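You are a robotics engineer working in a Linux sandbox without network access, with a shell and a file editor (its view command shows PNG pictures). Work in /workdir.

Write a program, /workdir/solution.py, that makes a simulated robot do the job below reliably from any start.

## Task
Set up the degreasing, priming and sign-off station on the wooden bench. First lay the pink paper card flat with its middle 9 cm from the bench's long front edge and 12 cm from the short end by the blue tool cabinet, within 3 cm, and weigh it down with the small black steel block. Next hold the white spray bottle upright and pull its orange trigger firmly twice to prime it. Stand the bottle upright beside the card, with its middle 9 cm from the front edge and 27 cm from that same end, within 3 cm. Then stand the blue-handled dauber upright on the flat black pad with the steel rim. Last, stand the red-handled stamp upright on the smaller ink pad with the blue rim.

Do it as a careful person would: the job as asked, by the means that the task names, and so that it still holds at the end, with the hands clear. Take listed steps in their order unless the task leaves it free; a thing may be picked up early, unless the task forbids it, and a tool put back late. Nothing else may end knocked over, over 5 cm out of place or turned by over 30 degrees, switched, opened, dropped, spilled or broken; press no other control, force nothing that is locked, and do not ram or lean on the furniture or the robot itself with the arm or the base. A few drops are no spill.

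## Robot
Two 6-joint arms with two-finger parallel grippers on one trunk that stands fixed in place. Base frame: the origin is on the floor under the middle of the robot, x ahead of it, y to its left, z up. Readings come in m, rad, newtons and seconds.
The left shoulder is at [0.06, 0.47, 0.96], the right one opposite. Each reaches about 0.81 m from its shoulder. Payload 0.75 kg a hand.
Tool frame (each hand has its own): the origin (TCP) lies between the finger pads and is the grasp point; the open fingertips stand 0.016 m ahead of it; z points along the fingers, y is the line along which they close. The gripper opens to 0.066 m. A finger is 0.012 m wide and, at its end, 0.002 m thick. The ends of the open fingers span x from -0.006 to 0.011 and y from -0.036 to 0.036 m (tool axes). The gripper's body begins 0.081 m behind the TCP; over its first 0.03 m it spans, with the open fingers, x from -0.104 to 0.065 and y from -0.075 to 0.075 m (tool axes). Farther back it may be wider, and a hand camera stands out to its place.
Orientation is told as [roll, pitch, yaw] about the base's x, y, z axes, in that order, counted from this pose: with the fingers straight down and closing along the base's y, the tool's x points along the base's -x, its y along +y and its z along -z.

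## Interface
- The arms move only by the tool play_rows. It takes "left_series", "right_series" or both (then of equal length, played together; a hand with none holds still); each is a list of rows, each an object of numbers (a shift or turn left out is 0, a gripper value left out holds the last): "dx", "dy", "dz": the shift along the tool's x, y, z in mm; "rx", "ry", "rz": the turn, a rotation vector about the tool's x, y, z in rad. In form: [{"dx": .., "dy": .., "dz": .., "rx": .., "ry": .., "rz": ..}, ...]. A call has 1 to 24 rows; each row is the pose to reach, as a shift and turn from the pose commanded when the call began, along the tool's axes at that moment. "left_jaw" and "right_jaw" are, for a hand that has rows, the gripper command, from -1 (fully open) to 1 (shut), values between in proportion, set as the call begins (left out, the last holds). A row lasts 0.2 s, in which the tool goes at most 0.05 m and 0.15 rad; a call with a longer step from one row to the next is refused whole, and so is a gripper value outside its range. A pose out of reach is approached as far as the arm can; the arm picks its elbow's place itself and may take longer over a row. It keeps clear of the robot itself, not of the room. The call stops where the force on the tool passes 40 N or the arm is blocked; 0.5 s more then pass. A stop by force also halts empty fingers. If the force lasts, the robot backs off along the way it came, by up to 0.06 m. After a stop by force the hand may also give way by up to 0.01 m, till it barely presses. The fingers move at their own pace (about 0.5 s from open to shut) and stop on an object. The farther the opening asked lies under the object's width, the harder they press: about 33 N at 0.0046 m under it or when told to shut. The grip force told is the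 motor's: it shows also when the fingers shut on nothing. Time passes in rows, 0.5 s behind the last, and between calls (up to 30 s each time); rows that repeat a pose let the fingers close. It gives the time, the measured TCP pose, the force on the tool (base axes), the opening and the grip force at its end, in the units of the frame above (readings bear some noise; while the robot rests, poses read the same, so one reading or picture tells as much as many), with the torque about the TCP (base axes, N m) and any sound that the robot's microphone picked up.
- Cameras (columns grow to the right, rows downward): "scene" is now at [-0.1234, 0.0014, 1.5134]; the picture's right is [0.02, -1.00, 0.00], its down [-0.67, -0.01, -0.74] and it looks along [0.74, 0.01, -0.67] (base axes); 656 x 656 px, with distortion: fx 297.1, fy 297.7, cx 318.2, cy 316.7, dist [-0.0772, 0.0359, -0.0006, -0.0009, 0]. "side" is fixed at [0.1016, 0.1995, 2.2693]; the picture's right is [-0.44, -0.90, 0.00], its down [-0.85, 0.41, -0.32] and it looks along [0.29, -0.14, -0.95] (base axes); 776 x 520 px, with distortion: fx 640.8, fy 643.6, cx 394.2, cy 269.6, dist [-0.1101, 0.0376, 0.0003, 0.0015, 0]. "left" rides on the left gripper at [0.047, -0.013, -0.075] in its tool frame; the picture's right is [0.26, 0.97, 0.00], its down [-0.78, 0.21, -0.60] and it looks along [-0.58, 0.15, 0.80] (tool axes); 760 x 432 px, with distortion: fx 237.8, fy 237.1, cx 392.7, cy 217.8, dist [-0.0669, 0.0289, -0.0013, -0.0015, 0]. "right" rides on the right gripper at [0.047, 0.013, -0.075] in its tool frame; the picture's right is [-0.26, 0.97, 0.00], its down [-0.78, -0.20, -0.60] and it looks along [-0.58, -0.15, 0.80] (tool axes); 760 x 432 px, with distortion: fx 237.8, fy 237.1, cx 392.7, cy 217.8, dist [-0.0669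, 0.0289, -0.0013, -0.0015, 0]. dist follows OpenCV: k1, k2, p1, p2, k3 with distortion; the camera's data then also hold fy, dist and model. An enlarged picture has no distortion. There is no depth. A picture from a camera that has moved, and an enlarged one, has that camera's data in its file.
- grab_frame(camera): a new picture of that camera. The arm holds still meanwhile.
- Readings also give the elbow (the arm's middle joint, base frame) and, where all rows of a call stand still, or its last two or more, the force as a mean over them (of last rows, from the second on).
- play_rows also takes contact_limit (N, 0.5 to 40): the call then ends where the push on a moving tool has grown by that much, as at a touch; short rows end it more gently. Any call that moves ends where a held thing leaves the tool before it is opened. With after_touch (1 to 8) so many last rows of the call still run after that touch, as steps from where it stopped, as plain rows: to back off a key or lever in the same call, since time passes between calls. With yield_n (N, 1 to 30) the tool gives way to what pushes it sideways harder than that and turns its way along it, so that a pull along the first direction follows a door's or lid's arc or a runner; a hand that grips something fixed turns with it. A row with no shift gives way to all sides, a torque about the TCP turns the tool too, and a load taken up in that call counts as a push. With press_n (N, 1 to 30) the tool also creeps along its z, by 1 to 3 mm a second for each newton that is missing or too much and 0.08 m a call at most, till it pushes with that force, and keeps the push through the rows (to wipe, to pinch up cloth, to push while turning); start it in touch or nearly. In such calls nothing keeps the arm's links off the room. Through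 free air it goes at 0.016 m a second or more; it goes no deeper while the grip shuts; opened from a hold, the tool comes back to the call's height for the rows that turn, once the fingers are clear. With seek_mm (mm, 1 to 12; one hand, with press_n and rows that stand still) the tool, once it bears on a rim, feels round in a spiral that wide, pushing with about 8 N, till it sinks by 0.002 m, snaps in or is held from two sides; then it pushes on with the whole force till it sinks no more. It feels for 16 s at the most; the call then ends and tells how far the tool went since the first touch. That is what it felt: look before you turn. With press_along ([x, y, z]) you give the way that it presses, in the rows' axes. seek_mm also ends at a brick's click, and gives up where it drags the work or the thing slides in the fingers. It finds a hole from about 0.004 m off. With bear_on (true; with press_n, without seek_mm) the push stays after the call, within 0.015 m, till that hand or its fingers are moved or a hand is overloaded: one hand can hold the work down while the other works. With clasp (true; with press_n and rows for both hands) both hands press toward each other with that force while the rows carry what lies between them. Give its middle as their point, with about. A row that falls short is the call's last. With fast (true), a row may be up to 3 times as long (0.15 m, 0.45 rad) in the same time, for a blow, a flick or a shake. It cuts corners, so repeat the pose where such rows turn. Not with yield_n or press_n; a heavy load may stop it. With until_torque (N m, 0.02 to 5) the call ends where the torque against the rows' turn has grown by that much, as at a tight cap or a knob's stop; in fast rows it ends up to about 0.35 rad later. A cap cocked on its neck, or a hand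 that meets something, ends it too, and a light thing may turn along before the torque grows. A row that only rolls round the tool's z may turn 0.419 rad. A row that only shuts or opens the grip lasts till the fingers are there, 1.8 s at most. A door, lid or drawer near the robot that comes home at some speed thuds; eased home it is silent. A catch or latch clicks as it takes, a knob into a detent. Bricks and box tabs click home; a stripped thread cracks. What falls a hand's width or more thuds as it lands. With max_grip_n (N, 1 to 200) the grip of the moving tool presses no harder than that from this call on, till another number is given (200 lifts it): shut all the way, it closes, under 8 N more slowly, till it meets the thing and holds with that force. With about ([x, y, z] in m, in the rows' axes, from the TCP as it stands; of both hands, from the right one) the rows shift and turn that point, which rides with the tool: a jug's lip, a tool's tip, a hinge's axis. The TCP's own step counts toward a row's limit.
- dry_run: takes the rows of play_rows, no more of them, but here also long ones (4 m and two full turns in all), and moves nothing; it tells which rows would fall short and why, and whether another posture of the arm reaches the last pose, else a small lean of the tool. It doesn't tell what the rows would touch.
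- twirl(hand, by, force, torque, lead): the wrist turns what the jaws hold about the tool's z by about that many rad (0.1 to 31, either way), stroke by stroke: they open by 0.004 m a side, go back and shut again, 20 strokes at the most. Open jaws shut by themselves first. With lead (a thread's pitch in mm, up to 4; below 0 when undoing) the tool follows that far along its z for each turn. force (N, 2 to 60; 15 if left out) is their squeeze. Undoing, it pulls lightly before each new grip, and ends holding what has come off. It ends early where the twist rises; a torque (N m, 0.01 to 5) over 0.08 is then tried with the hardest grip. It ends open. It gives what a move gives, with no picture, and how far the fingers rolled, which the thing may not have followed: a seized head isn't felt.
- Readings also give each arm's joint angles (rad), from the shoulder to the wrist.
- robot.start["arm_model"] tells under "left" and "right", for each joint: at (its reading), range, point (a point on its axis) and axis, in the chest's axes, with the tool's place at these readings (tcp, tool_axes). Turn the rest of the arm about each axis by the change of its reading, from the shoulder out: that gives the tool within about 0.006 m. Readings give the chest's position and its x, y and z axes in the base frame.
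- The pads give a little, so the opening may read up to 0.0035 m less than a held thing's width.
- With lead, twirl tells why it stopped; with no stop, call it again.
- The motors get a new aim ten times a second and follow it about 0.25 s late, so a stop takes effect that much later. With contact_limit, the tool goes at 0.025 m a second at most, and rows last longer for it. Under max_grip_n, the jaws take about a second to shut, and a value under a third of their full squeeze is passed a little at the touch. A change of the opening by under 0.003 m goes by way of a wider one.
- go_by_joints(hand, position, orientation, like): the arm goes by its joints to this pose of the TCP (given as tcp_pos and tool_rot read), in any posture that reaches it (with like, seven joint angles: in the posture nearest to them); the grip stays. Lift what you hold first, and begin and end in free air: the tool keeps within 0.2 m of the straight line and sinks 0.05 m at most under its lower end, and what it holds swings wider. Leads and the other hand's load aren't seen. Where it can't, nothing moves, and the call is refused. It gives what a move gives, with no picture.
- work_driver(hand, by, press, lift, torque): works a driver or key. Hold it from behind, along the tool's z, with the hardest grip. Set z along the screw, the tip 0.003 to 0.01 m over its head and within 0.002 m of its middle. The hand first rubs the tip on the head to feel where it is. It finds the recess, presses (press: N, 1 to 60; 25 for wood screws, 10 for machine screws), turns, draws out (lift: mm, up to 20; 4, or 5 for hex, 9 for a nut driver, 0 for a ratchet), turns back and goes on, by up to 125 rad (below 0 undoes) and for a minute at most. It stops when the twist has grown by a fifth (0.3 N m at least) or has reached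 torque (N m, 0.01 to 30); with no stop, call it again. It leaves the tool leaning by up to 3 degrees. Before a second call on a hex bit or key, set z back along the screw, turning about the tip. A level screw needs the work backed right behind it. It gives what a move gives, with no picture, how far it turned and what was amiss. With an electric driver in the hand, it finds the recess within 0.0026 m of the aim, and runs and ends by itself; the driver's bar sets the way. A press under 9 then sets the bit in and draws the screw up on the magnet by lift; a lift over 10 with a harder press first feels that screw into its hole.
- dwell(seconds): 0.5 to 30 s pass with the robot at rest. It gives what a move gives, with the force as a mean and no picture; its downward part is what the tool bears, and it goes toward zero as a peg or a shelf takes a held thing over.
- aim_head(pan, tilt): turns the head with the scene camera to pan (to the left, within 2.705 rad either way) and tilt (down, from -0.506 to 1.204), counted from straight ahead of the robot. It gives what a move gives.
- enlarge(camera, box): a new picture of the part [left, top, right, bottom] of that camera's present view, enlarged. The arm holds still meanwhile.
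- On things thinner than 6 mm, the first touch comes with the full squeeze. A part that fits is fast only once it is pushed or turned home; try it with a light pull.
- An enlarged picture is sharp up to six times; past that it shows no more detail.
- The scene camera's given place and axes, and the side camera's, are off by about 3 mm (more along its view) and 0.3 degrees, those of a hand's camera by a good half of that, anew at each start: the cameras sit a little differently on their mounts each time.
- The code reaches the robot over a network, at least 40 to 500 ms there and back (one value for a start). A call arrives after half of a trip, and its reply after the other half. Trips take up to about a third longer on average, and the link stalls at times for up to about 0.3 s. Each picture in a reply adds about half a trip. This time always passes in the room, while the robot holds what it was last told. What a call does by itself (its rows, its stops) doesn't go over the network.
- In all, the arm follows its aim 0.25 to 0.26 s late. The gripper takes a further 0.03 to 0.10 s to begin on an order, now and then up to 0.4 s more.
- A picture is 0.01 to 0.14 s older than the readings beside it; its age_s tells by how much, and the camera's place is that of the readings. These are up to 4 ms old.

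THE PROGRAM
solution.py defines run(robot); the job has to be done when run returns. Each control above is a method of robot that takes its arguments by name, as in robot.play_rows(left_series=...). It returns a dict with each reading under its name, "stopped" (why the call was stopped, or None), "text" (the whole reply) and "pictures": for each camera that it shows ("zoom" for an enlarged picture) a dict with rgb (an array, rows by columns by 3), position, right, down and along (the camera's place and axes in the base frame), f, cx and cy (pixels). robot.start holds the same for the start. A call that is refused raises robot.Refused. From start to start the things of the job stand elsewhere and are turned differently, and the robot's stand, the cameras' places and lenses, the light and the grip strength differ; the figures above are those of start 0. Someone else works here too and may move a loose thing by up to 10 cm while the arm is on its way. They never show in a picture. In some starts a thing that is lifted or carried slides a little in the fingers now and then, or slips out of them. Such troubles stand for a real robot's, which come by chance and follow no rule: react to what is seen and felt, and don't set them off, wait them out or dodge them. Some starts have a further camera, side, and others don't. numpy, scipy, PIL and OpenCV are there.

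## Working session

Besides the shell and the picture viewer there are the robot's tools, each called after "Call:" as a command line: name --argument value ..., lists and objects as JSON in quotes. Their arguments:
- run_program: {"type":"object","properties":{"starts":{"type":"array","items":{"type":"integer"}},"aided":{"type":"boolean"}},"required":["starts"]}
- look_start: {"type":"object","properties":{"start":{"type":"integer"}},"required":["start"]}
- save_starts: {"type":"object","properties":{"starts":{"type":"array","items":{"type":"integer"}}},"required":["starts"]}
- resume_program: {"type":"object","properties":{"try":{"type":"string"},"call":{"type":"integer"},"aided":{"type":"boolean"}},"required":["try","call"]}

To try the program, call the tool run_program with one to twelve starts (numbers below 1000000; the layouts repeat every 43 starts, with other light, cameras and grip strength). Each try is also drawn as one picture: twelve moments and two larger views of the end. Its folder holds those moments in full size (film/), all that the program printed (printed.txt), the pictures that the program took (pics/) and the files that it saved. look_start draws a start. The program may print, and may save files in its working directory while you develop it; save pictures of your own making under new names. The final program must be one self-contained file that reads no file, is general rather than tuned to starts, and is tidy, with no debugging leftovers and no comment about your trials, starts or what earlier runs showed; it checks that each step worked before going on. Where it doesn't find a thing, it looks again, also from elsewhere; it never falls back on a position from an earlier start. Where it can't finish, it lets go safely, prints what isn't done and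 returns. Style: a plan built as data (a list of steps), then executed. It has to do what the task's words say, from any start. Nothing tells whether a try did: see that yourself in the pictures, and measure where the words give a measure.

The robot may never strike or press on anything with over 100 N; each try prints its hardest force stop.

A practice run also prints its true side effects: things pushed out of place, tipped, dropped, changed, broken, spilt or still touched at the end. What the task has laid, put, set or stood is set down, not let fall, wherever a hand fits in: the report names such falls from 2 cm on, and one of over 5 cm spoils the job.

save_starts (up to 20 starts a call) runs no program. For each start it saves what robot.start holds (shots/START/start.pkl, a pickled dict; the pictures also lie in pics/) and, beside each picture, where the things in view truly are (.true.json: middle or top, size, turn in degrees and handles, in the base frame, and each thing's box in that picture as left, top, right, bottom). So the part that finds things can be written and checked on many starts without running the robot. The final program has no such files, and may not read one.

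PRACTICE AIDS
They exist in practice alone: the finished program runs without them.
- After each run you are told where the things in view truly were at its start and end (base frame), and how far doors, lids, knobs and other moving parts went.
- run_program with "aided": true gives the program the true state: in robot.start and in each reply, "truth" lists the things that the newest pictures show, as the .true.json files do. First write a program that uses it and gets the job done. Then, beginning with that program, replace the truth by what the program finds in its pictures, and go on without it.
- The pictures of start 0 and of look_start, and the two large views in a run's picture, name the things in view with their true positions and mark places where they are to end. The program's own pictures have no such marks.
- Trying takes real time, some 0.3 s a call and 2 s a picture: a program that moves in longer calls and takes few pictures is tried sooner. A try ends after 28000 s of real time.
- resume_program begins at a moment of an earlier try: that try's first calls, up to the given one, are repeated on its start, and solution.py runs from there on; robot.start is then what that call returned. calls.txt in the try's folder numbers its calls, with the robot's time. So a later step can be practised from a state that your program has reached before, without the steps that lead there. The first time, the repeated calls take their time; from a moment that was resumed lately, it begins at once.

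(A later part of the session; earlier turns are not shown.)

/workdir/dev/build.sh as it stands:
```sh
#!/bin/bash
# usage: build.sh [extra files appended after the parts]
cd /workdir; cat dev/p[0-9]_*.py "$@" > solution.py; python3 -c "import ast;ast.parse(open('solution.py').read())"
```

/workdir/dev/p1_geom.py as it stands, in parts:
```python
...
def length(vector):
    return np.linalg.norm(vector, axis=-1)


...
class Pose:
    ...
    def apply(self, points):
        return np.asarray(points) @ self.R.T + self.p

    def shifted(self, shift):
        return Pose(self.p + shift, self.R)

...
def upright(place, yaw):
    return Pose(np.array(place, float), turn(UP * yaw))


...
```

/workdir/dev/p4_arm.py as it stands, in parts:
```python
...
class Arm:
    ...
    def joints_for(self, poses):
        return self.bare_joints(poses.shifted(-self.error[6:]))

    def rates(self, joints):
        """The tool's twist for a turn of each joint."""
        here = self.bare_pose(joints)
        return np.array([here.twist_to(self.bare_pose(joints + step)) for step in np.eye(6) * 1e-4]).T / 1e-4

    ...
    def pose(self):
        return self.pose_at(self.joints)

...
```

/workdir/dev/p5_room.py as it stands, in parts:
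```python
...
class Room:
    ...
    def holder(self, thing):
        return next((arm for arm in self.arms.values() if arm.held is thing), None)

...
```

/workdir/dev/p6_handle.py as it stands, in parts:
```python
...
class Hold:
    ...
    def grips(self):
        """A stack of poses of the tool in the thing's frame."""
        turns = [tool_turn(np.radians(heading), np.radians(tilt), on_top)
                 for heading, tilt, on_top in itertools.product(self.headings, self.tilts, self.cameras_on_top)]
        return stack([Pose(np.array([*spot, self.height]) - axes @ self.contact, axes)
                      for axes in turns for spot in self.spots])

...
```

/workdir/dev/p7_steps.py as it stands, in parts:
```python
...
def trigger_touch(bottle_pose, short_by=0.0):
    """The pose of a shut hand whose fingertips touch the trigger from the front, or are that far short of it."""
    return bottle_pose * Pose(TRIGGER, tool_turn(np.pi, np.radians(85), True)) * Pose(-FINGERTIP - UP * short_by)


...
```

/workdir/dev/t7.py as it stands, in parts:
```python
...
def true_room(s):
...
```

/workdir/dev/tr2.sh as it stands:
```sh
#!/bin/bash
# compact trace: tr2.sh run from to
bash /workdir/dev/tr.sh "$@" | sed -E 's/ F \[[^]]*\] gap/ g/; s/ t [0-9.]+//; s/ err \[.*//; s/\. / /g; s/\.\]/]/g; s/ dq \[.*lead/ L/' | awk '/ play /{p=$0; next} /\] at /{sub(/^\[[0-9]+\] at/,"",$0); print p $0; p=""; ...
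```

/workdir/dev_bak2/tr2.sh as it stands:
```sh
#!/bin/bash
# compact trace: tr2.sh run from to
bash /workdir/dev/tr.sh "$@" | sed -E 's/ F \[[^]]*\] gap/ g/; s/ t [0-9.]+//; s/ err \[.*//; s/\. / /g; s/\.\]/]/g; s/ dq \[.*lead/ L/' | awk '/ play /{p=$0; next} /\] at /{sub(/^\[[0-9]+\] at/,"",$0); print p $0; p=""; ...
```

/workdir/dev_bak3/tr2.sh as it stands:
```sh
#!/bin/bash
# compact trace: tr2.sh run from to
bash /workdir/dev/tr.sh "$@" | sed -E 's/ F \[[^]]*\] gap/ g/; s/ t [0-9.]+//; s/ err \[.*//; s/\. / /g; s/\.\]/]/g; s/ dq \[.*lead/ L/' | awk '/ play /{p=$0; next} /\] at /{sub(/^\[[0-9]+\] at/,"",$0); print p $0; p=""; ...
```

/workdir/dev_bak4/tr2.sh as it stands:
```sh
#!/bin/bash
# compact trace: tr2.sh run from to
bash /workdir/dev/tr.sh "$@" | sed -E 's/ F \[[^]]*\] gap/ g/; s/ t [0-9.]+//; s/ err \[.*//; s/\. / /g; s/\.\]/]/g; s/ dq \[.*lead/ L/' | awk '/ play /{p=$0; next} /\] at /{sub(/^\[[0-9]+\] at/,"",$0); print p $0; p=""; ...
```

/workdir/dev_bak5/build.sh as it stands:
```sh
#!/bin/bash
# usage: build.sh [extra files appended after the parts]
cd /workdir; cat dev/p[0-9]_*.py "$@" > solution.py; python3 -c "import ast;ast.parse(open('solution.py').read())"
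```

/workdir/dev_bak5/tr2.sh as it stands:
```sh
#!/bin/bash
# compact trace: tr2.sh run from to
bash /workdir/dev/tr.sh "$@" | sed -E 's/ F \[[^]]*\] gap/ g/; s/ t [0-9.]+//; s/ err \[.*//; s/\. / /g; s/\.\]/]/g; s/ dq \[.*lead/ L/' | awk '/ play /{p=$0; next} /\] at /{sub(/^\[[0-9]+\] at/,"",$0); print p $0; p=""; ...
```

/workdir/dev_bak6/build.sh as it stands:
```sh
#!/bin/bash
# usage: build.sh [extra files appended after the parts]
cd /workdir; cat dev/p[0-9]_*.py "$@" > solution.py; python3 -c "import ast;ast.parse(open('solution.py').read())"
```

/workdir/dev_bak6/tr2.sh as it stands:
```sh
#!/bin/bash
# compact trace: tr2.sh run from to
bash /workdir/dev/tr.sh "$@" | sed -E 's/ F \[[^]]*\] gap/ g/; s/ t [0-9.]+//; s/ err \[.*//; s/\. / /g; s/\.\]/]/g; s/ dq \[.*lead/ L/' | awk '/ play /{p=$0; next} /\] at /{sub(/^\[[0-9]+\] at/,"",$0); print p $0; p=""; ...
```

```bash
cd /workdir; r=060_start124; n=$(grep -n "STEP hold" runs/$r/trace.txt | head -1 | sed -E 's/.*\[([0-9]+)\].*/\1/'); bash dev/tr2.sh $r $((n+12)) $((n+95)) | grep -v ' look ' | cut -c1-125 | head -75
```

```text
[105] hand bottle seen (0.95, 0.58) moved [-0.5 -0] 1 true [3.1 7.1]
[106] play l 3 g 0.059 0.1  [507.9 57.2 199.3] miss [1 -1.8 -5.7] [0.4 0.7 0.3] L [2 15 -18 -8 -3 1]
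[107] play l 2 g 0.059 0.0  [508.8 60.7 206.8] miss [1.9 1.6 1.8] [-0.3 -0.6 -0.3] L [2 -35 -6 1 -6 -5]
[108] play l 2 g 0.059 0.0  [506.5 58.6 207.6] miss [-0.5 -0.5 2.6] [-0.4 0.3 0.1] L [7 -34 10 -2 -14 0]
[109] hand bottle seen (0.94, 0.48) moved [0 0] -1 true [3.1 7.1]
[110] play l 2 g 0.059 0.0  [506.8 36.8 200.4] miss [-1.2 -1.3 -4.6] [0.5 0.4 0.1] L [3 12 -16 -10 -6 2]
[111] play l 2 g 0.059 0.0  [509.2 38.3 205.7] miss [1.2 0.2 0.7] [-0 0 0.2] L [-2 11 -12 -0 4 -2]
[113] play l 6 g 0.0294 23.2  [514.1 36.4 219] miss [0.3 0.1 -7.1] [0.4 0.3 0.1] L [-1 -15 -33 9 -2 6]
[116] play r 19 g 0.066 0.0  [508 -89.1 218.2] miss [-9.7 14.8 -6.6] [-1.3 0.4 2.1] L [3 4 -6 2 -8 7]
[118] play r 2 g 0.066 0.0  [516.9 -69.3 222.9] miss [0.1 -0.3 0.8] [-0 0.4 -0] L [4 4 -4 4 -9 -3]
[119] trigger moved [-0.1 -0 3] z 15.9 [(0, None, [0.915, 1.185]), (None, -0.0, None)]
[121] play r 2 g 0.0046 0.0  [515.3 -54.1 223.9] miss [-0.2 -0 0.1] [0 0.1 0.1] L [4 1 -0 2 -9 -6]
[122] trigger moved [0.5 0 0.5] z 16.4 [(0, None, [0.915, 1.185]), (None, -0.0, None)]
[123] play r 2 g 0.0046 0.0  [515.5 -41.7 222.7] miss [-0.2 -0.6 -0.5] [-0.1 -0.5 0.1] L [4 2 -2 -6 -10 4]
[124] trigger moved [0 0 1] z 17.4 [(0, None, [0.915, 1.185]), (None, -0.0, None)]
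[125] play r 3 g 0.0046 0.1 {'heard': 'click'} [517.6 -7.2 220.4] miss [2.4 -1.9 -1] [-0.1 -0.1 -0.3] L [9 1 -2 -4 -9 4]
[127] play r 2 g 0.0046 1.1  [518.7 -2.9 221.5] miss [1.2 -1.7 1.5] [-0.1 0.1 -0.1] L [12 3 0 0 -10 -3]
[129] play r 2 g 0.0047 0.6  [520.9 0.2 221.7] miss [2.3 -2.9 0.7] [-0.1 0 -0.4] L [18 6 -2 2 -9 -5]
[131] play r 2 g 0.0046 0.8  [522.7 4.5 220.8] miss [1.7 -1.7 -0.3] [-0.1 0 -0.2] L [22 6 -1 6 -10 -8]
[133] play r 2 g 0.0053 1.3 {'heard': 'click'} [524.7 9.7 220.1] miss [2.1 -0.8 -0.3] [-0.1 -0 -0.1] L [25 0 9 12 -12 -15]
[135] play r 2 g 0.0052 0.7  [525.7 12.9 219.3] miss [0.9 -2.8 -0.2] [-0 -0 -0.1] L [30 5 0 9 -15 -9]
[137] play r 6 g 0.0048 0.1  [514.4 -54.1 228.8] miss [-1.6 -0 3.5] [0.2 -0.5 -0.6] L [-4 -30 -2 -3 10 6]
[140] play r 2 g 0.0048 0.1  [519.4 -52.7 225.7] miss [0.3 -0.6 -4] [-0.5 0.5 0.2] L [-2 11 -16 -5 5 7]
[141] play r 2 g 0.0048 0.1  [520.9 -51.4 227.6] miss [1.8 0.6 -2.1] [0.1 -0 -0.1] L [4 -29 -5 2 -2 3]
[142] trigger moved [-2.8 -0.1 -11.5] z 9.7 [(6, None, [0.898, 1.179]), (None, -0.0, None)]
[143] play r 2 g 0.0048 0.0  [524 -38.8 219.3] miss [-0.6 -0.4 2.1] [-0.1 0.4 0.3] L [4 3 -3 -5 -1 -4]
[144] trigger moved [3 0.4 5] z 14.7 [(6, None, [0.898, 1.179]), (None, -0.0, None)]
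[145] play r 3 g 0.0045 0.2  [523.4 -4.5 218.1] miss [0.8 -2.1 -0.9] [-0.3 -0.4 -0.1] L [8 7 -10 0 -9 2]
[147] play r 2 g 0.0044 0.1  [526.5 -1.4 218] miss [4 -2.8 0.5] [0.2 -0 -0.2] L [15 -2 6 0 -14 -3]
[149] play r 2 g 0.0044 0.0  [528.8 2.8 217.4] miss [3 -1.7 -0.1] [-0.1 -0.2 -0.5] L [19 -2 6 3 -8 -2]
[151] play r 2 g 0.0044 0.0  [529.6 6.4 216.4] miss [1.6 -2.3 -0.4] [0 0.1 -0.3] L [24 4 -6 -1 -6 4]
[153] play r 2 g 0.0043 0.0 {'heard': 'click'} [531.2 11.4 215.7] miss [2.3 -1 -0.2] [-0.2 0 -0.1] L [27 -5 12 7 -9 -9]
[155] play r 2 g 0.0043 0.0  [532.4 15.4 215.4] miss [1.9 -2 0.2] [-0 -0 -0.1] L [31 -6 16 8 -11 -10]
[157] play r 6 g 0.0047 0.1  [529 -52.4 225.3] miss [-0.4 -1.6 2] [0.4 -0.6 -0.3] L [0 -32 -5 -2 5 6]
[160] play r 2 g 0.0047 0.1  [529.6 -49.3 221.7] miss [0.4 1.6 -1.3] [-0.5 0.4 0.2] L [4 5 -3 -2 2 -2]
[161] trigger moved [-1.7 -0.2 7.5] z 22.0 [(6, None, [0.898, 1.179]), (None, -0.0, None)]
[162] play r 2 g 0.0047 0.1  [529.6 -37.7 228.4] miss [0.4 -0.1 -1] [-0 0.1 -0.1] L [4 5 -7 -2 3 -2]
[163] trigger moved [-0.7 -0.1 -11.5] z 10.5 [(6, None, [0.898, 1.179]), (None, -0.0, None)]
[164] play r 3 g 0.0044 0.1  [526.2 -4.2 217.3] miss [2.5 -2.1 2.5] [-0 -0.3 -0.2] L [9 -5 22 4 -1 -17]
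[166] play r 2 g 0.0044 0.0  [528.7 -1 217.2] miss [3.9 -2.6 0.5] [0.2 -0.2 -0.6] L [16 -6 24 3 -4 -15]
[168] play r 2 g 0.0044 0.1  [529.2 1.8 216.2] miss [1.9 -3 -0.5] [0.2 0.2 -0.2] L [22 2 5 -6 -5 -4]
[170] play r 2 g 0.0044 0.1  [530.4 5.6 215.3] miss [2.5 -2.1 -0.4] [-0.1 0.1 -0.3] L [26 -4 15 -2 -7 -11]
[172] play r 2 g 0.0044 0.1 {'heard': 'click'} [531 9.7 214.9] miss [1.9 -1.7 0] [-0 0 -0.2] L [30 -9 26 0 -8 -18]
[173] TROUBLE the right arm cannot go straight there
[174] play r 6 g 0.0049 0.1  [532.2 -37.4 219.3] miss [-11.5 11.3 -0.6] [0.3 -0.2 1.3] L [-1 -42 12 2 5 -4]
[175] play r 19 g 0.0049 0.0  [276.8 -537.2 245.1] miss [-4 -0.7 -1.1] [0.8 -0.3 -0.2] L [28 -7 1 -30 3 15]
[177] play l 6 g 0.0241 22.8  [511.4 35.9 225.3] miss [-5.6 -2.5 16] [-2 -1.4 -0.2] L [0 23 9 -34 2 18]
[178] play l 6 g 0.0241 23.1  [508.7 34.5 225.3] miss [-2.7 -1.4 0.1] [-0 -0.5 -0.7] L [7 3 14 0 -4 -2]
[180] play l 6 g 0.045 0.2  [501.6 79.3 223.8] miss [-5.8 -0.4 3] [0.1 -0.5 -0.7] L [1 -29 2 -7 -3 -3]
[181] head bottle seen (0.93, 0.75) moved [1.6 16.2] -13 true [4.4 8]
[182] play l 6 g 0.0449 0.1  [502.6 139.4 221.6] miss [1.5 0.1 -0] [-0.3 -0.2 -0] L [2 -33 8 -10 -6 1]
[183] play l 20 g 0.0449 0.0  [275.9 550.3 248.5] miss [1.7 2.6 -1.4] [-1 -0.6 0.1] L [35 -16 4 -38 5 25]
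[187] STEP hold the bottle upright and pull its trigger twice
[187] choose bottle left head -67 tilt 80 top True turn 0 goal [85.1 384.8 0] lift 20.0 0.1
```

```bash
cd /workdir; cat dev/t40.py; grep -n "def prime" -B42 -A32 dev_bak10/p7_steps.py | sed -n 1,110p
```

```text
# offline planning: the thing that the hand goes for is moved at the k-th reach
import io,contextlib
src=open('/workdir/dev/t7.py').read().split("if __name__")[0]; exec(src)
def jit(p,s=0.002,a=0.04): return upright(p.p+np.r_[rng.normal(size=2)*s,0],p.yaw+rng.normal()*a)
S={}
def nudge(room,thing):
    if S.get('to') is not None:
        thing.pose=S['to']; return True
    for _ in range(50):
        d=rng.uniform(0.04,0.1); a=rng.uniform(0,2*np.pi); g=upright([*(thing.pose.p[:2]+d*np.array([np.cos(a),np.sin(a)])),0.9],thing.pose.yaw+rng.normal()*0.1)
        pts=room.bench.inverse().apply(g.apply(thing.points))
        if pts[:,:2].min()>0.005 and pts[:,0].max()<0.325 and elbow_room(room,thing,g)>0.005 and all(thing.foot(g).spacing(o.foot())>0.005 for o in room.known(thing)):
            thing.pose=g; out.append(f'<{thing.name} to {(room.bench.inverse().apply(g.p)[:2]*1000).round()}>'); return True
def reach(room,thing):
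    S['n']+=1
    if S['when']==-1 and thing.name=='stamp' and room.pulls and not S.get('did'):
        S['did']=True
        if nudge(room,room.things[rng.choice(['stamp','ink pad'])]): raise Moved('moved')
    if S['when']==-2 and thing.name=='dauber' and room.pulls and not S.get('did'):
        S['did']=True
        if nudge(room,room.things[rng.choice(['dauber','primer pad'])]): raise Moved('moved')
    if S['when']==-3 and thing.name=='bottle' and not S.get('did'):
        S['did']=True
        if nudge(room,thing): raise Moved('moved')
    if S['n']==S['when'] and nudge(room,thing): raise Moved('moved')
def _home(thing):
    unmoved = length(thing.pose.p - thing.first_seen.p) < NOTABLE_SHIFT
    thing.home = thing.home or (thing.pose if unmoved else thing.first_seen)
def shift(room,thing,m):
    reach(room,thing); say(room,thing,m); (globals().get('note_home') or _home)(thing); thing.pose=jit(m.goal)
def drag(room,thing,m):
    reach(room,thing); out.append('DRAG'); say(room,thing,m)
    if 'note_home' in globals(): note_home(thing)
    thing.pose=jit(m.goal)
def carry(room,thing,m,**k):
    shift(room,thing,m); room.pulls=2; raise Moved('primed')
def pick_up(room,thing,m):
    if m.hold is BY_COLLAR:
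        reach(room,thing); out.append('PRIME'); say(room,thing,m); note_home(thing); thing.pose=jit(m.goal); room.pulls=2; raise Moved('primed')
def clear_hands(room): pass
def trial(s,seed,when,to=None,show=True):
    global rng,out
    rng=np.random.default_rng(1000*seed+s); room=true_room(s); out=[]; t0=time.time(); room.take_stock=lambda:None
    for t in room.things.values(): t.pose=t.first_seen=jit(t.pose)
    S.update(did=False,n=0,when=when or rng.integers(1,8),to=to); buf=io.StringIO()
    try:
        with contextlib.redirect_stdout(buf): carry_out_plan(room)
    except Trouble as e: pass
    bad=[st.names[0] for st in PLAN if not is_done(room,st)]
    T=room.things; ov=T['ink pad'].foot().spacing(T['card'].foot())
    if show: print('BAD' if bad else 'ok ',s,seed,S['when'],f'{time.time()-t0:.0f}s',' | '.join(out),bad or '',dict(room.setbacks) or '',f'overlap {-ov*1000:.0f}' if ov<-0.003 else '',flush=True)
    return room
if __name__=='__main__':
    import os
    if os.environ.get('HS'): HOLDS['bottle'].headings=eval(os.environ['HS'])
    if os.environ.get('HH'): HOLDS['bottle'].height=eval(os.environ['HH'])
    seeds=range(*map(int,sys.argv[1].split(':'))); when=int(sys.argv[2])
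    for seed in seeds:
        for s in map(int,sys.argv[3:]) if len(sys.argv)>3 else range(43): trial(s,seed,when)
94-        move = choose_any_way()
95-    shift(room, thing, move)
96-
97-
98-def bottle_goals(room, bottle, place, short_by=0.0):
99-    """Goals at the place and, liked far less, on the way there, from where the other hand can go on."""
100-    place = room.bench.apply([*place, 0]) - short_by * bottle.pose.R[:, 0] * [1, 1, 0]
101-    yaws = bottle.pose.yaw + np.radians(np.arange(-50, 51, 10))
102-    goals = goals_about(place, yaws, (0.014,))
103-    for share in np.linspace(0.2, 1.0, 5):
104-        stop = place + share * (bottle.pose.p - place) * [1, 1, 0]
105-        goals += [(goal, -0.9 - 3 * length(stop - place)) for goal, _ in goals_about(stop, yaws)]
106-    return goals
107-
108-
109-def trigger_touch(bottle_pose):
110-    """The pose of a shut hand whose fingertips touch the trigger from the front."""
111-    return bottle_pose * Pose(TRIGGER, tool_turn(np.pi, np.radians(85), True)) * Pose(-FINGERTIP)
112-
113-
114-def sight_trigger(room, view, bottle):
115-    """Puts the held bottle's place right, sideways, in height and in turn, by its orange parts seen from the front."""
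116-    orange = Thing("spray head", [part for part in bottle.parts if part[0] == "orange"], bottle.boxes, bottle.mark)
117-    silhouette = Silhouette(view, orange, bottle.pose, room.bench)
118-    sideways = bottle.pose.R[:, 1]
119-    twists = np.array([[*sideways, 0, 0, 0], [*UP, 0, 0, 0], [*(-20 * TRIGGER[0] * sideways), *(20 * UP)]]) * 0.001
120-    pose = silhouette.climb(bottle.pose, twists, (6, 3, 1, 0.5), 0.025)[1]
121-    if silhouette.sighting(pose).fit < GOOD_FIT:
122-        raise Trouble("the trigger is not to be seen")
123-    holder = room.holder(bottle)
124-    bottle.pose, holder.grip = pose, pose.inverse() * holder.pose
125-
126-
127-def blocks_trigger(grip):
128-    """Whether this grip on the bottle is so slanting and so high up that a fingertip stands behind the trigger."""
129-    return grip.R[0, 2] < 0.95 and grip.apply(HOLDS["bottle"].contact)[2] > HOLDS["bottle"].height + 0.005
130-
131-
132-def is_primed(room, bottle, pulls, place):
133-    return room.pulls >= pulls
134-
135-
136:def prime(room, bottle, pulls, place):
137-    """One hand holds the bottle up by its neck, over its place; the other presses the trigger home."""
138-    def choose():
139-        grips, goals = HOLDS["bottle"].grips(), bottle_goals(room, bottle, place, SWING)
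140-        from_behind = grips[grips.R[:, 0, 2] > 0]
141-        touches = trigger_touch(stack([goal for goal, _ in goals]).shifted(UP * 0.02))
142-        holder = room.holder(bottle) or min(room.arms.values(), key=lambda arm: arm.shoulder @ bottle.pose.R[:, 0])
143-        eases = comfort(room, room.other(holder), touches, OPEN, moved=bottle)
144-        goals = [(goal, liking + ease) for (goal, liking), ease in zip(goals, eases) if np.isfinite(ease)]
145-        return choose_move(room, bottle, goals, arms=[holder], grips=from_behind)
146-
147-    move = make_way(room, bottle, choose)
148-    carry(room, bottle, move)
149-    hand = room.other(move.arm)
150-
151-    def short_of_trigger(distance):
152-        return trigger_touch(bottle.pose) * Pose(-UP * distance)
153-
154-    hand.set_gap(OPEN)
155-    room.look_from(hand, hand.joints_for(short_of_trigger(0.075))[0])
156-    hand.settle(short_of_trigger(0.04), 0.006)
157-    sight_trigger(room, room.look(hand), bottle)
158-    if blocks_trigger(move.arm.grip) and not room.setbacks[SLID_DOWN]:
159-        raise Trouble(SLID_DOWN)
160-    hand.set_gap(0.004)
161-    depth = PULL_DEPTH
162-    for _ in range(pulls + 3):
163-        if room.pulls >= pulls:
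164-            break
165-        for distance in 0.025, 0.012:
166-            hand.settle(short_of_trigger(distance), 0.003)
167-            sight_trigger(room, hand.picture(), bottle)
168-        clicks, sag, ready = room.link.clicks, hand.sag, short_of_trigger(0.025)
```

```bash
cd /workdir; for r in runs/04[5-9]_* runs/05[0-7]_*; do echo "${r:5}: $(tail -1 $r/printed.txt | cut -c1-190)"; done | sed -E 's/ g[0-9.]+//g' | head -70
```

```text
045_start226: All steps are done.
045_start227: All steps are done.
045_start228: All steps are done.
045_start229: All steps are done.
045_start230: All steps are done.
045_start231: All steps are done.
045_start232: All steps are done.
045_start233: All steps are done.
045_start234: All steps are done.
045_start235: All steps are done.
045_start236: All steps are done.
045_start237: All steps are done.
046_start238: All steps are done.
046_start239: All steps are done.
046_start240: All steps are done.
046_start241: All steps are done.
046_start242: All steps are done.
046_start243: All steps are done.
046_start244: All steps are done.
046_start245: All steps are done.
046_start246: Not done: hold the bottle upright and pull its trigger twice; stand the bottle beside the card; stand the dauber on the primer pad; stand the stamp on the ink pad.
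046_start247: All steps are done.
046_start248: All steps are done.
046_start249: All steps are done.
047_start246: Not done: stand the bottle beside the card; stand the dauber on the primer pad; stand the stamp on the ink pad.
048_start246: KeyError: 'left'
049_start246: KeyError: 'left_finger_gap'
050_start246: grip 7 tilt 0 c [0.427, -0.119, 1.053] [0.918, 1.189] trig -0.0 gap 0.0261 8.7 L [0.4158, -0.1279, 1.1077] R [0.4327, -0.1896, 1.1237] F [9.4, 4.2, -0.8] clicks 1
051_start246:    out tilt 8 [0.913, 1.196] trig -0.0 gap 0.026 31.9 Lz 1.1064 R [0.4326, -0.1823, 1.1246] clicks 5
052_start246: 153.7
053_start124: 0.198 | slant 30 F23 | in 18/20.0 | out 3 | in 17/20.0 | out 3 | 
053_start135: 0.194 | slant 20 F33 | in 21/20.0 | out 4 | in 20/20.0 | out 8 | slant 30 F33 | 
053_start138: 0.194 | slant 20 F33 | in 12/20.0 | out 3 | in 9/20.0 | out 9 | slant 172 F0 | slant 180 F0 | slant 172 F0 | 
053_start141: 0.198 | slant 30 F21 | in 6/20.0 | out 4 | in 2/20.0 | out 1 | {'the left arm cannot go straight there': 1}
053_start154: 0.198 | slant 10 F33 | in 15/20.0 | out 6 | in 13/20.0 | out 5 | {'the left arm was stopped: stopped in row 4 (left hand): the force on the tool passed its limit at 40 N (t
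053_start246: 0.201 | there were too many setbacks | {'the left arm cannot go straight there': 5, 'no way was found to move the bottle': 1}
054_start124: NameError: name 'swing_of' is not defined
054_start135: NameError: name 'swing_of' is not defined
054_start154: NameError: name 'swing_of' is not defined
054_start246: NameError: name 'swing_of' is not defined
055_start124: 0.2 | slant 21 F23 | in 17/20.0 | saw 0 true 1 | in 16/20.0 | saw 0 true 0 | 
055_start135: 0.2 | slant 20 F33 | in 10/20.0 | saw 8 true 10 | in 10/20.0 | saw 8 true 10 | slant 20 F33 | 
055_start154: 0.2 | slant 20 F33 | in 1/20.0 | saw 0 true 1 | in 1/20.0 | saw 2 true 1 | 
055_start246: 0.2 | there were too many setbacks | {'no way was found to move the bottle': 4}
056_start124: 0.207 | h206 dyaw -1 t0 | slant 20 F23 | in 1/20.0 | saw 0 true 1 | in 1/20.0 | saw 0 true 1 | h207 dyaw 0 t0 | slant 20 F23 | 
056_start133: 0.207 | h208 dyaw 0 t0 | slant 20 F28 | in 1/20.0 | saw 0 true 2 | in 2/20.0 | saw 2 true 1 | 
056_start135: 0.207 | h208 dyaw 0 t1 | slant 20 F32 | in 3/20.0 | saw 4 true 3 | in 3/20.0 | saw 4 true 3 | 
056_start141: 0.207 | h208 dyaw 0 t0 | slant 20 F21 | in 3/20.0 | saw 0 true 2 | in 2/18.7 | saw 2 true 1 | 
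056_start246: 0.207 | h206 dyaw -1 t0 | slant 20 F32 | in 2/20.0 | saw 2 true 2 | in 0/20.0 | saw 0 true 0 | 
057_start124: h229 dyaw -1 t7 | slant 20 F23 | in 15/11.7 | saw 14 true 15 | EASE 12 | saw 14 true 16 | EASE 8 | in 16/1.9 | saw 14 true 16 | EASE 12 | saw 14 true 16 | EASE 
057_start137: h206 dyaw 0 t0 | slant 20 F33 | in 1/20.0 | saw 0 true 1 | in 1/20.0 | saw 0 true 1 | down: h207 z26 t1 | h206 dyaw 0 t0 | slant 172 F0 | down: h208 z30 t1
057_start144: h209 dyaw 0 t0 | slant 20 F33 | in 1/20.0 | saw 0 true 0 | in 0/20.0 | saw 0 true 0 | down: h209 z28 t0 | h209 dyaw 1 t1 | slant 180 F0 | down: h209 z29 t1
057_start151: h209 dyaw 0 t1 | slant 20 F33 | in 1/20.0 | saw 0 true 1 | in 1/20.0 | saw 0 true 1 | down: h210 z27 t1 | h208 dyaw 0 t0 | slant 172 F0 | down: h209 z24 t1
057_start154: h207 dyaw 0 t0 | slant 20 F33 | in 2/20.0 | saw 2 true 2 | in 2/20.0 | saw 0 true 2 | down: h209 z26 t2 | h210 dyaw 1 t0 | slant 180 F0 | down: h210 z29 t1
057_start166: h205 dyaw 0 t0 | slant 20 F32 | in 4/20.0 | saw 4 true 4 | in 6/20.0 | saw 4 true 5 | down: h209 z23 t5 | h208 dyaw 1 t0 | slant 179 F0 | down: h209 z30 t1
057_start230: h207 dyaw 0 t0 | slant 20 F23 | in 6/20.0 | saw 4 true 6 | in 3/20.0 | saw 2 true 3 | down: h212 z24 t3 | h207 dyaw 1 t0 | slant 180 F0 | down: h207 z31 t2
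057_start246: h209 dyaw 0 t1 | slant 0 F32 | in 3/20.0 | saw 0 true 3 | in 1/20.0 | saw 2 true 1 | down: h212 z23 t1 | h209 dyaw 0 t1 | slant 180 F0 | down: h209 z23 t1
```

```bash
cd /workdir; bash dev/build.sh; cat > dev/t54.py <<'EOF'
src=open('/workdir/dev/t7.py').read().split("if __name__")[0]; exec(src)
rows=[]
for s in range(43):
    room=true_room(s); b=room.things['bottle']; hand=room.arms['right']; holder=room.arms['left']
    t=trigger_touch(b.pose.shifted(UP*0.02)); d=trigger_touch(b.pose.shifted(UP*0.02),-0.03)
    q=hand.joints_for(t)[0]; qd=hand.joints_for(d)[0]
    J=hand.rates(qd); fr=np.array([1,1,1,.15,.15,.15])*np.sign(np.linalg.solve(J,np.r_[t.R[:,2],0,0,0]))*np.array([1.5,2.5,1.5,1,1,1])
    F=np.linalg.solve(J.T,fr)[:3]
    hq=holder.joints_for(b.pose*BY_COLLAR.grips())
    goal=room.bench.apply([*BOTTLE_PLACE,0])
    qg=hand.joints_for(trigger_touch(upright(goal+UP*0.02,b.pose.yaw),-0.03))[0]
    rows.append((qd[2],s,(b.pose.p[:2]*1000).round(),q[2].round(2),qd.round(2),round(length(F)),'goal',(goal[:2]*1000).round(),qg[2].round(2),'hold',hq[:,2].max().round(2)))
for r in sorted(rows,key=lambda r:r[0]): print(*r[1:])
EOF
python3 dev/t54.py
```

```text
2 [446. 178.] 0.81 [0.83 0.9  0.53 1.3  0.78 1.86] 58 goal [470.  20.] 1.28 hold 2.06
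17 [446. 173.] 0.84 [0.82 0.87 0.59 1.33 0.78 1.82] 49 goal [420.  70.] 1.34 hold 2.05
4 [549.  32.] 0.83 [0.51 0.82 0.68 1.43 1.07 1.7 ] 40 goal [520. -80.] 1.28 hold 1.36
6 [498. 104.] 0.89 [0.67 0.81 0.71 1.42 0.92 1.71] 38 goal [470. -30.] 1.42 hold 1.75
29 [526.  34.] 1.0 [0.53 0.71 0.88 1.48 1.04 1.6 ] 29 goal [520. -80.] 1.27 hold 1.47
11 [502.  34.] 1.16 [0.56 0.61 1.05 1.53 1.01 1.51] 23 goal [520. -80.] 1.27 hold 1.57
38 [505.  28.] 1.15 [0.54 0.61 1.06 1.53 1.02 1.51] 23 goal [520. -80.] 1.27 hold 1.55
24 [499.  26.] 1.19 [0.55 0.59 1.1  1.54 1.02 1.49] 22 goal [520. -30.] 1.16 hold 1.57
5 [468.  72.] 1.21 [0.65 0.59 1.1  1.55 0.91 1.49] 22 goal [ 520. -130.] 1.36 hold 1.8
37 [517. -14.] 1.2 [0.46 0.57 1.13 1.54 1.1  1.47] 22 goal [ 520. -130.] 1.36 hold 1.36
22 [524. -38.] 1.22 [0.41 0.56 1.15 1.54 1.15 1.46] 21 goal [ 520. -130.] 1.36 hold 1.24
26 [468.  38.] 1.32 [0.6  0.51 1.23 1.58 0.97 1.42] 20 goal [470. -80.] 1.53 hold 1.72
7 [485.   5.] 1.33 [0.52 0.5  1.26 1.58 1.04 1.41] 19 goal [470. -80.] 1.53 hold 1.56
8 [522. -80.] 1.31 [0.34 0.49 1.26 1.54 1.23 1.41] 19 goal [ 570. -180.] 1.1 hold 1.06
32 [448.  54.] 1.37 [0.65 0.49 1.27 1.61 0.92 1.4 ] 19 goal [470. -80.] 1.53 hold 1.83
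15 [505. -56.] 1.36 [0.39 0.47 1.31 1.56 1.17 1.39] 18 goal [ 520. -130.] 1.36 hold 1.26
19 [470.  -6.] 1.43 [0.52 0.43 1.36 1.6  1.05 1.36] 18 goal [470. -80.] 1.53 hold 1.58
42 [414.  72.] 1.46 [0.72 0.43 1.36 1.65 0.85 1.35] 18 goal [420. -80.] 1.74 hold 1.98
21 [430.  50.] 1.46 [0.67 0.42 1.37 1.64 0.9  1.35] 18 goal [470. -80.] 1.53 hold 1.88
35 [467.  -8.] 1.45 [0.52 0.42 1.38 1.6  1.04 1.36] 18 goal [470. -80.] 1.53 hold 1.59
10 [459.   2.] 1.46 [0.55 0.41 1.39 1.61 1.02 1.35] 18 goal [470. -80.] 1.53 hold 1.65
36 [389.  90.] 1.49 [0.79 0.41 1.39 1.68 0.78 1.33] 18 goal [420. -80.] 1.74 hold 2.1
0 [418.  58.] 1.49 [0.69 0.41 1.4  1.65 0.88 1.34] 18 goal [470. -80.] 1.53 hold 1.94
16 [410.  64.] 1.5 [0.72 0.4  1.41 1.66 0.85 1.33] 18 goal [470. -80.] 1.53 hold 1.98
13 [460. -18.] 1.51 [0.51 0.38 1.44 1.61 1.06 1.33] 17 goal [ 470. -180.] 1.65 hold 1.58
18 [481. -64.] 1.5 [0.4  0.38 1.45 1.58 1.16 1.33] 17 goal [ 470. -180.] 1.65 hold 1.33
1 [420.  28.] 1.56 [0.64 0.36 1.48 1.66 0.93 1.3 ] 17 goal [ 470. -130.] 1.6 hold 1.86
28 [393.  60.] 1.58 [0.73 0.35 1.49 1.7  0.84 1.29] 17 goal [420. -80.] 1.74 hold 2.02
14 [436. -10.] 1.59 [0.55 0.33 1.52 1.64 1.02 1.29] 16 goal [470. -80.] 1.53 hold 1.69
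27 [416.  12.] 1.62 [0.62 0.31 1.55 1.67 0.95 1.28] 16 goal [470. -80.] 1.53 hold 1.82
40 [377.  54.] 1.65 [0.75 0.3  1.57 1.73 0.83 1.25] 16 goal [420. -30.] 1.64 hold 2.05
12 [440. -40.] 1.64 [0.48 0.29 1.58 1.63 1.08 1.28] 16 goal [ 470. -130.] 1.6 hold 1.58
39 [434. -31.] 1.64 [0.51 0.29 1.58 1.64 1.06 1.27] 16 goal [ 470. -130.] 1.6 hold 1.63
33 [430. -26.] 1.65 [0.53 0.29 1.59 1.65 1.04 1.27] 16 goal [420. -80.] 1.74 hold 1.66
9 [427. -20.] 1.65 [0.54 0.29 1.59 1.65 1.03 1.27] 16 goal [ 470. -180.] 1.65 hold 1.69
41 [431. -28.] 1.65 [0.52 0.28 1.59 1.65 1.05 1.27] 16 goal [420. -80.] 1.74 hold 1.65
23 [413.  -5.] 1.67 [0.59 0.28 1.61 1.67 0.98 1.26] 16 goal [420. -80.] 1.74 hold 1.78
3 [415. -10.] 1.68 [0.58 0.27 1.61 1.67 0.99 1.26] 16 goal [470. -80.] 1.53 hold 1.76
25 [456. -92.] 1.65 [0.36 0.27 1.61 1.6  1.2  1.27] 16 goal [ 470. -180.] 1.65 hold 1.31
34 [411. -32.] 1.74 [0.54 0.22 1.68 1.67 1.04 1.24] 15 goal [470. -80.] 1.53 hold 1.7
20 [413. -60.] 1.78 [0.47 0.19 1.73 1.65 1.1  1.22] 15 goal [470. -80.] 1.53 hold 1.59
31 [404. -83.] 1.85 [0.43 0.13 1.81 1.65 1.14 1.2 ] 15 goal [ 470. -180.] 1.65 hold 1.53
30 [370. -26.] 1.87 [0.61 0.13 1.81 1.72 0.97 1.18] 15 goal [420. -80.] 1.74 hold 1.84
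```

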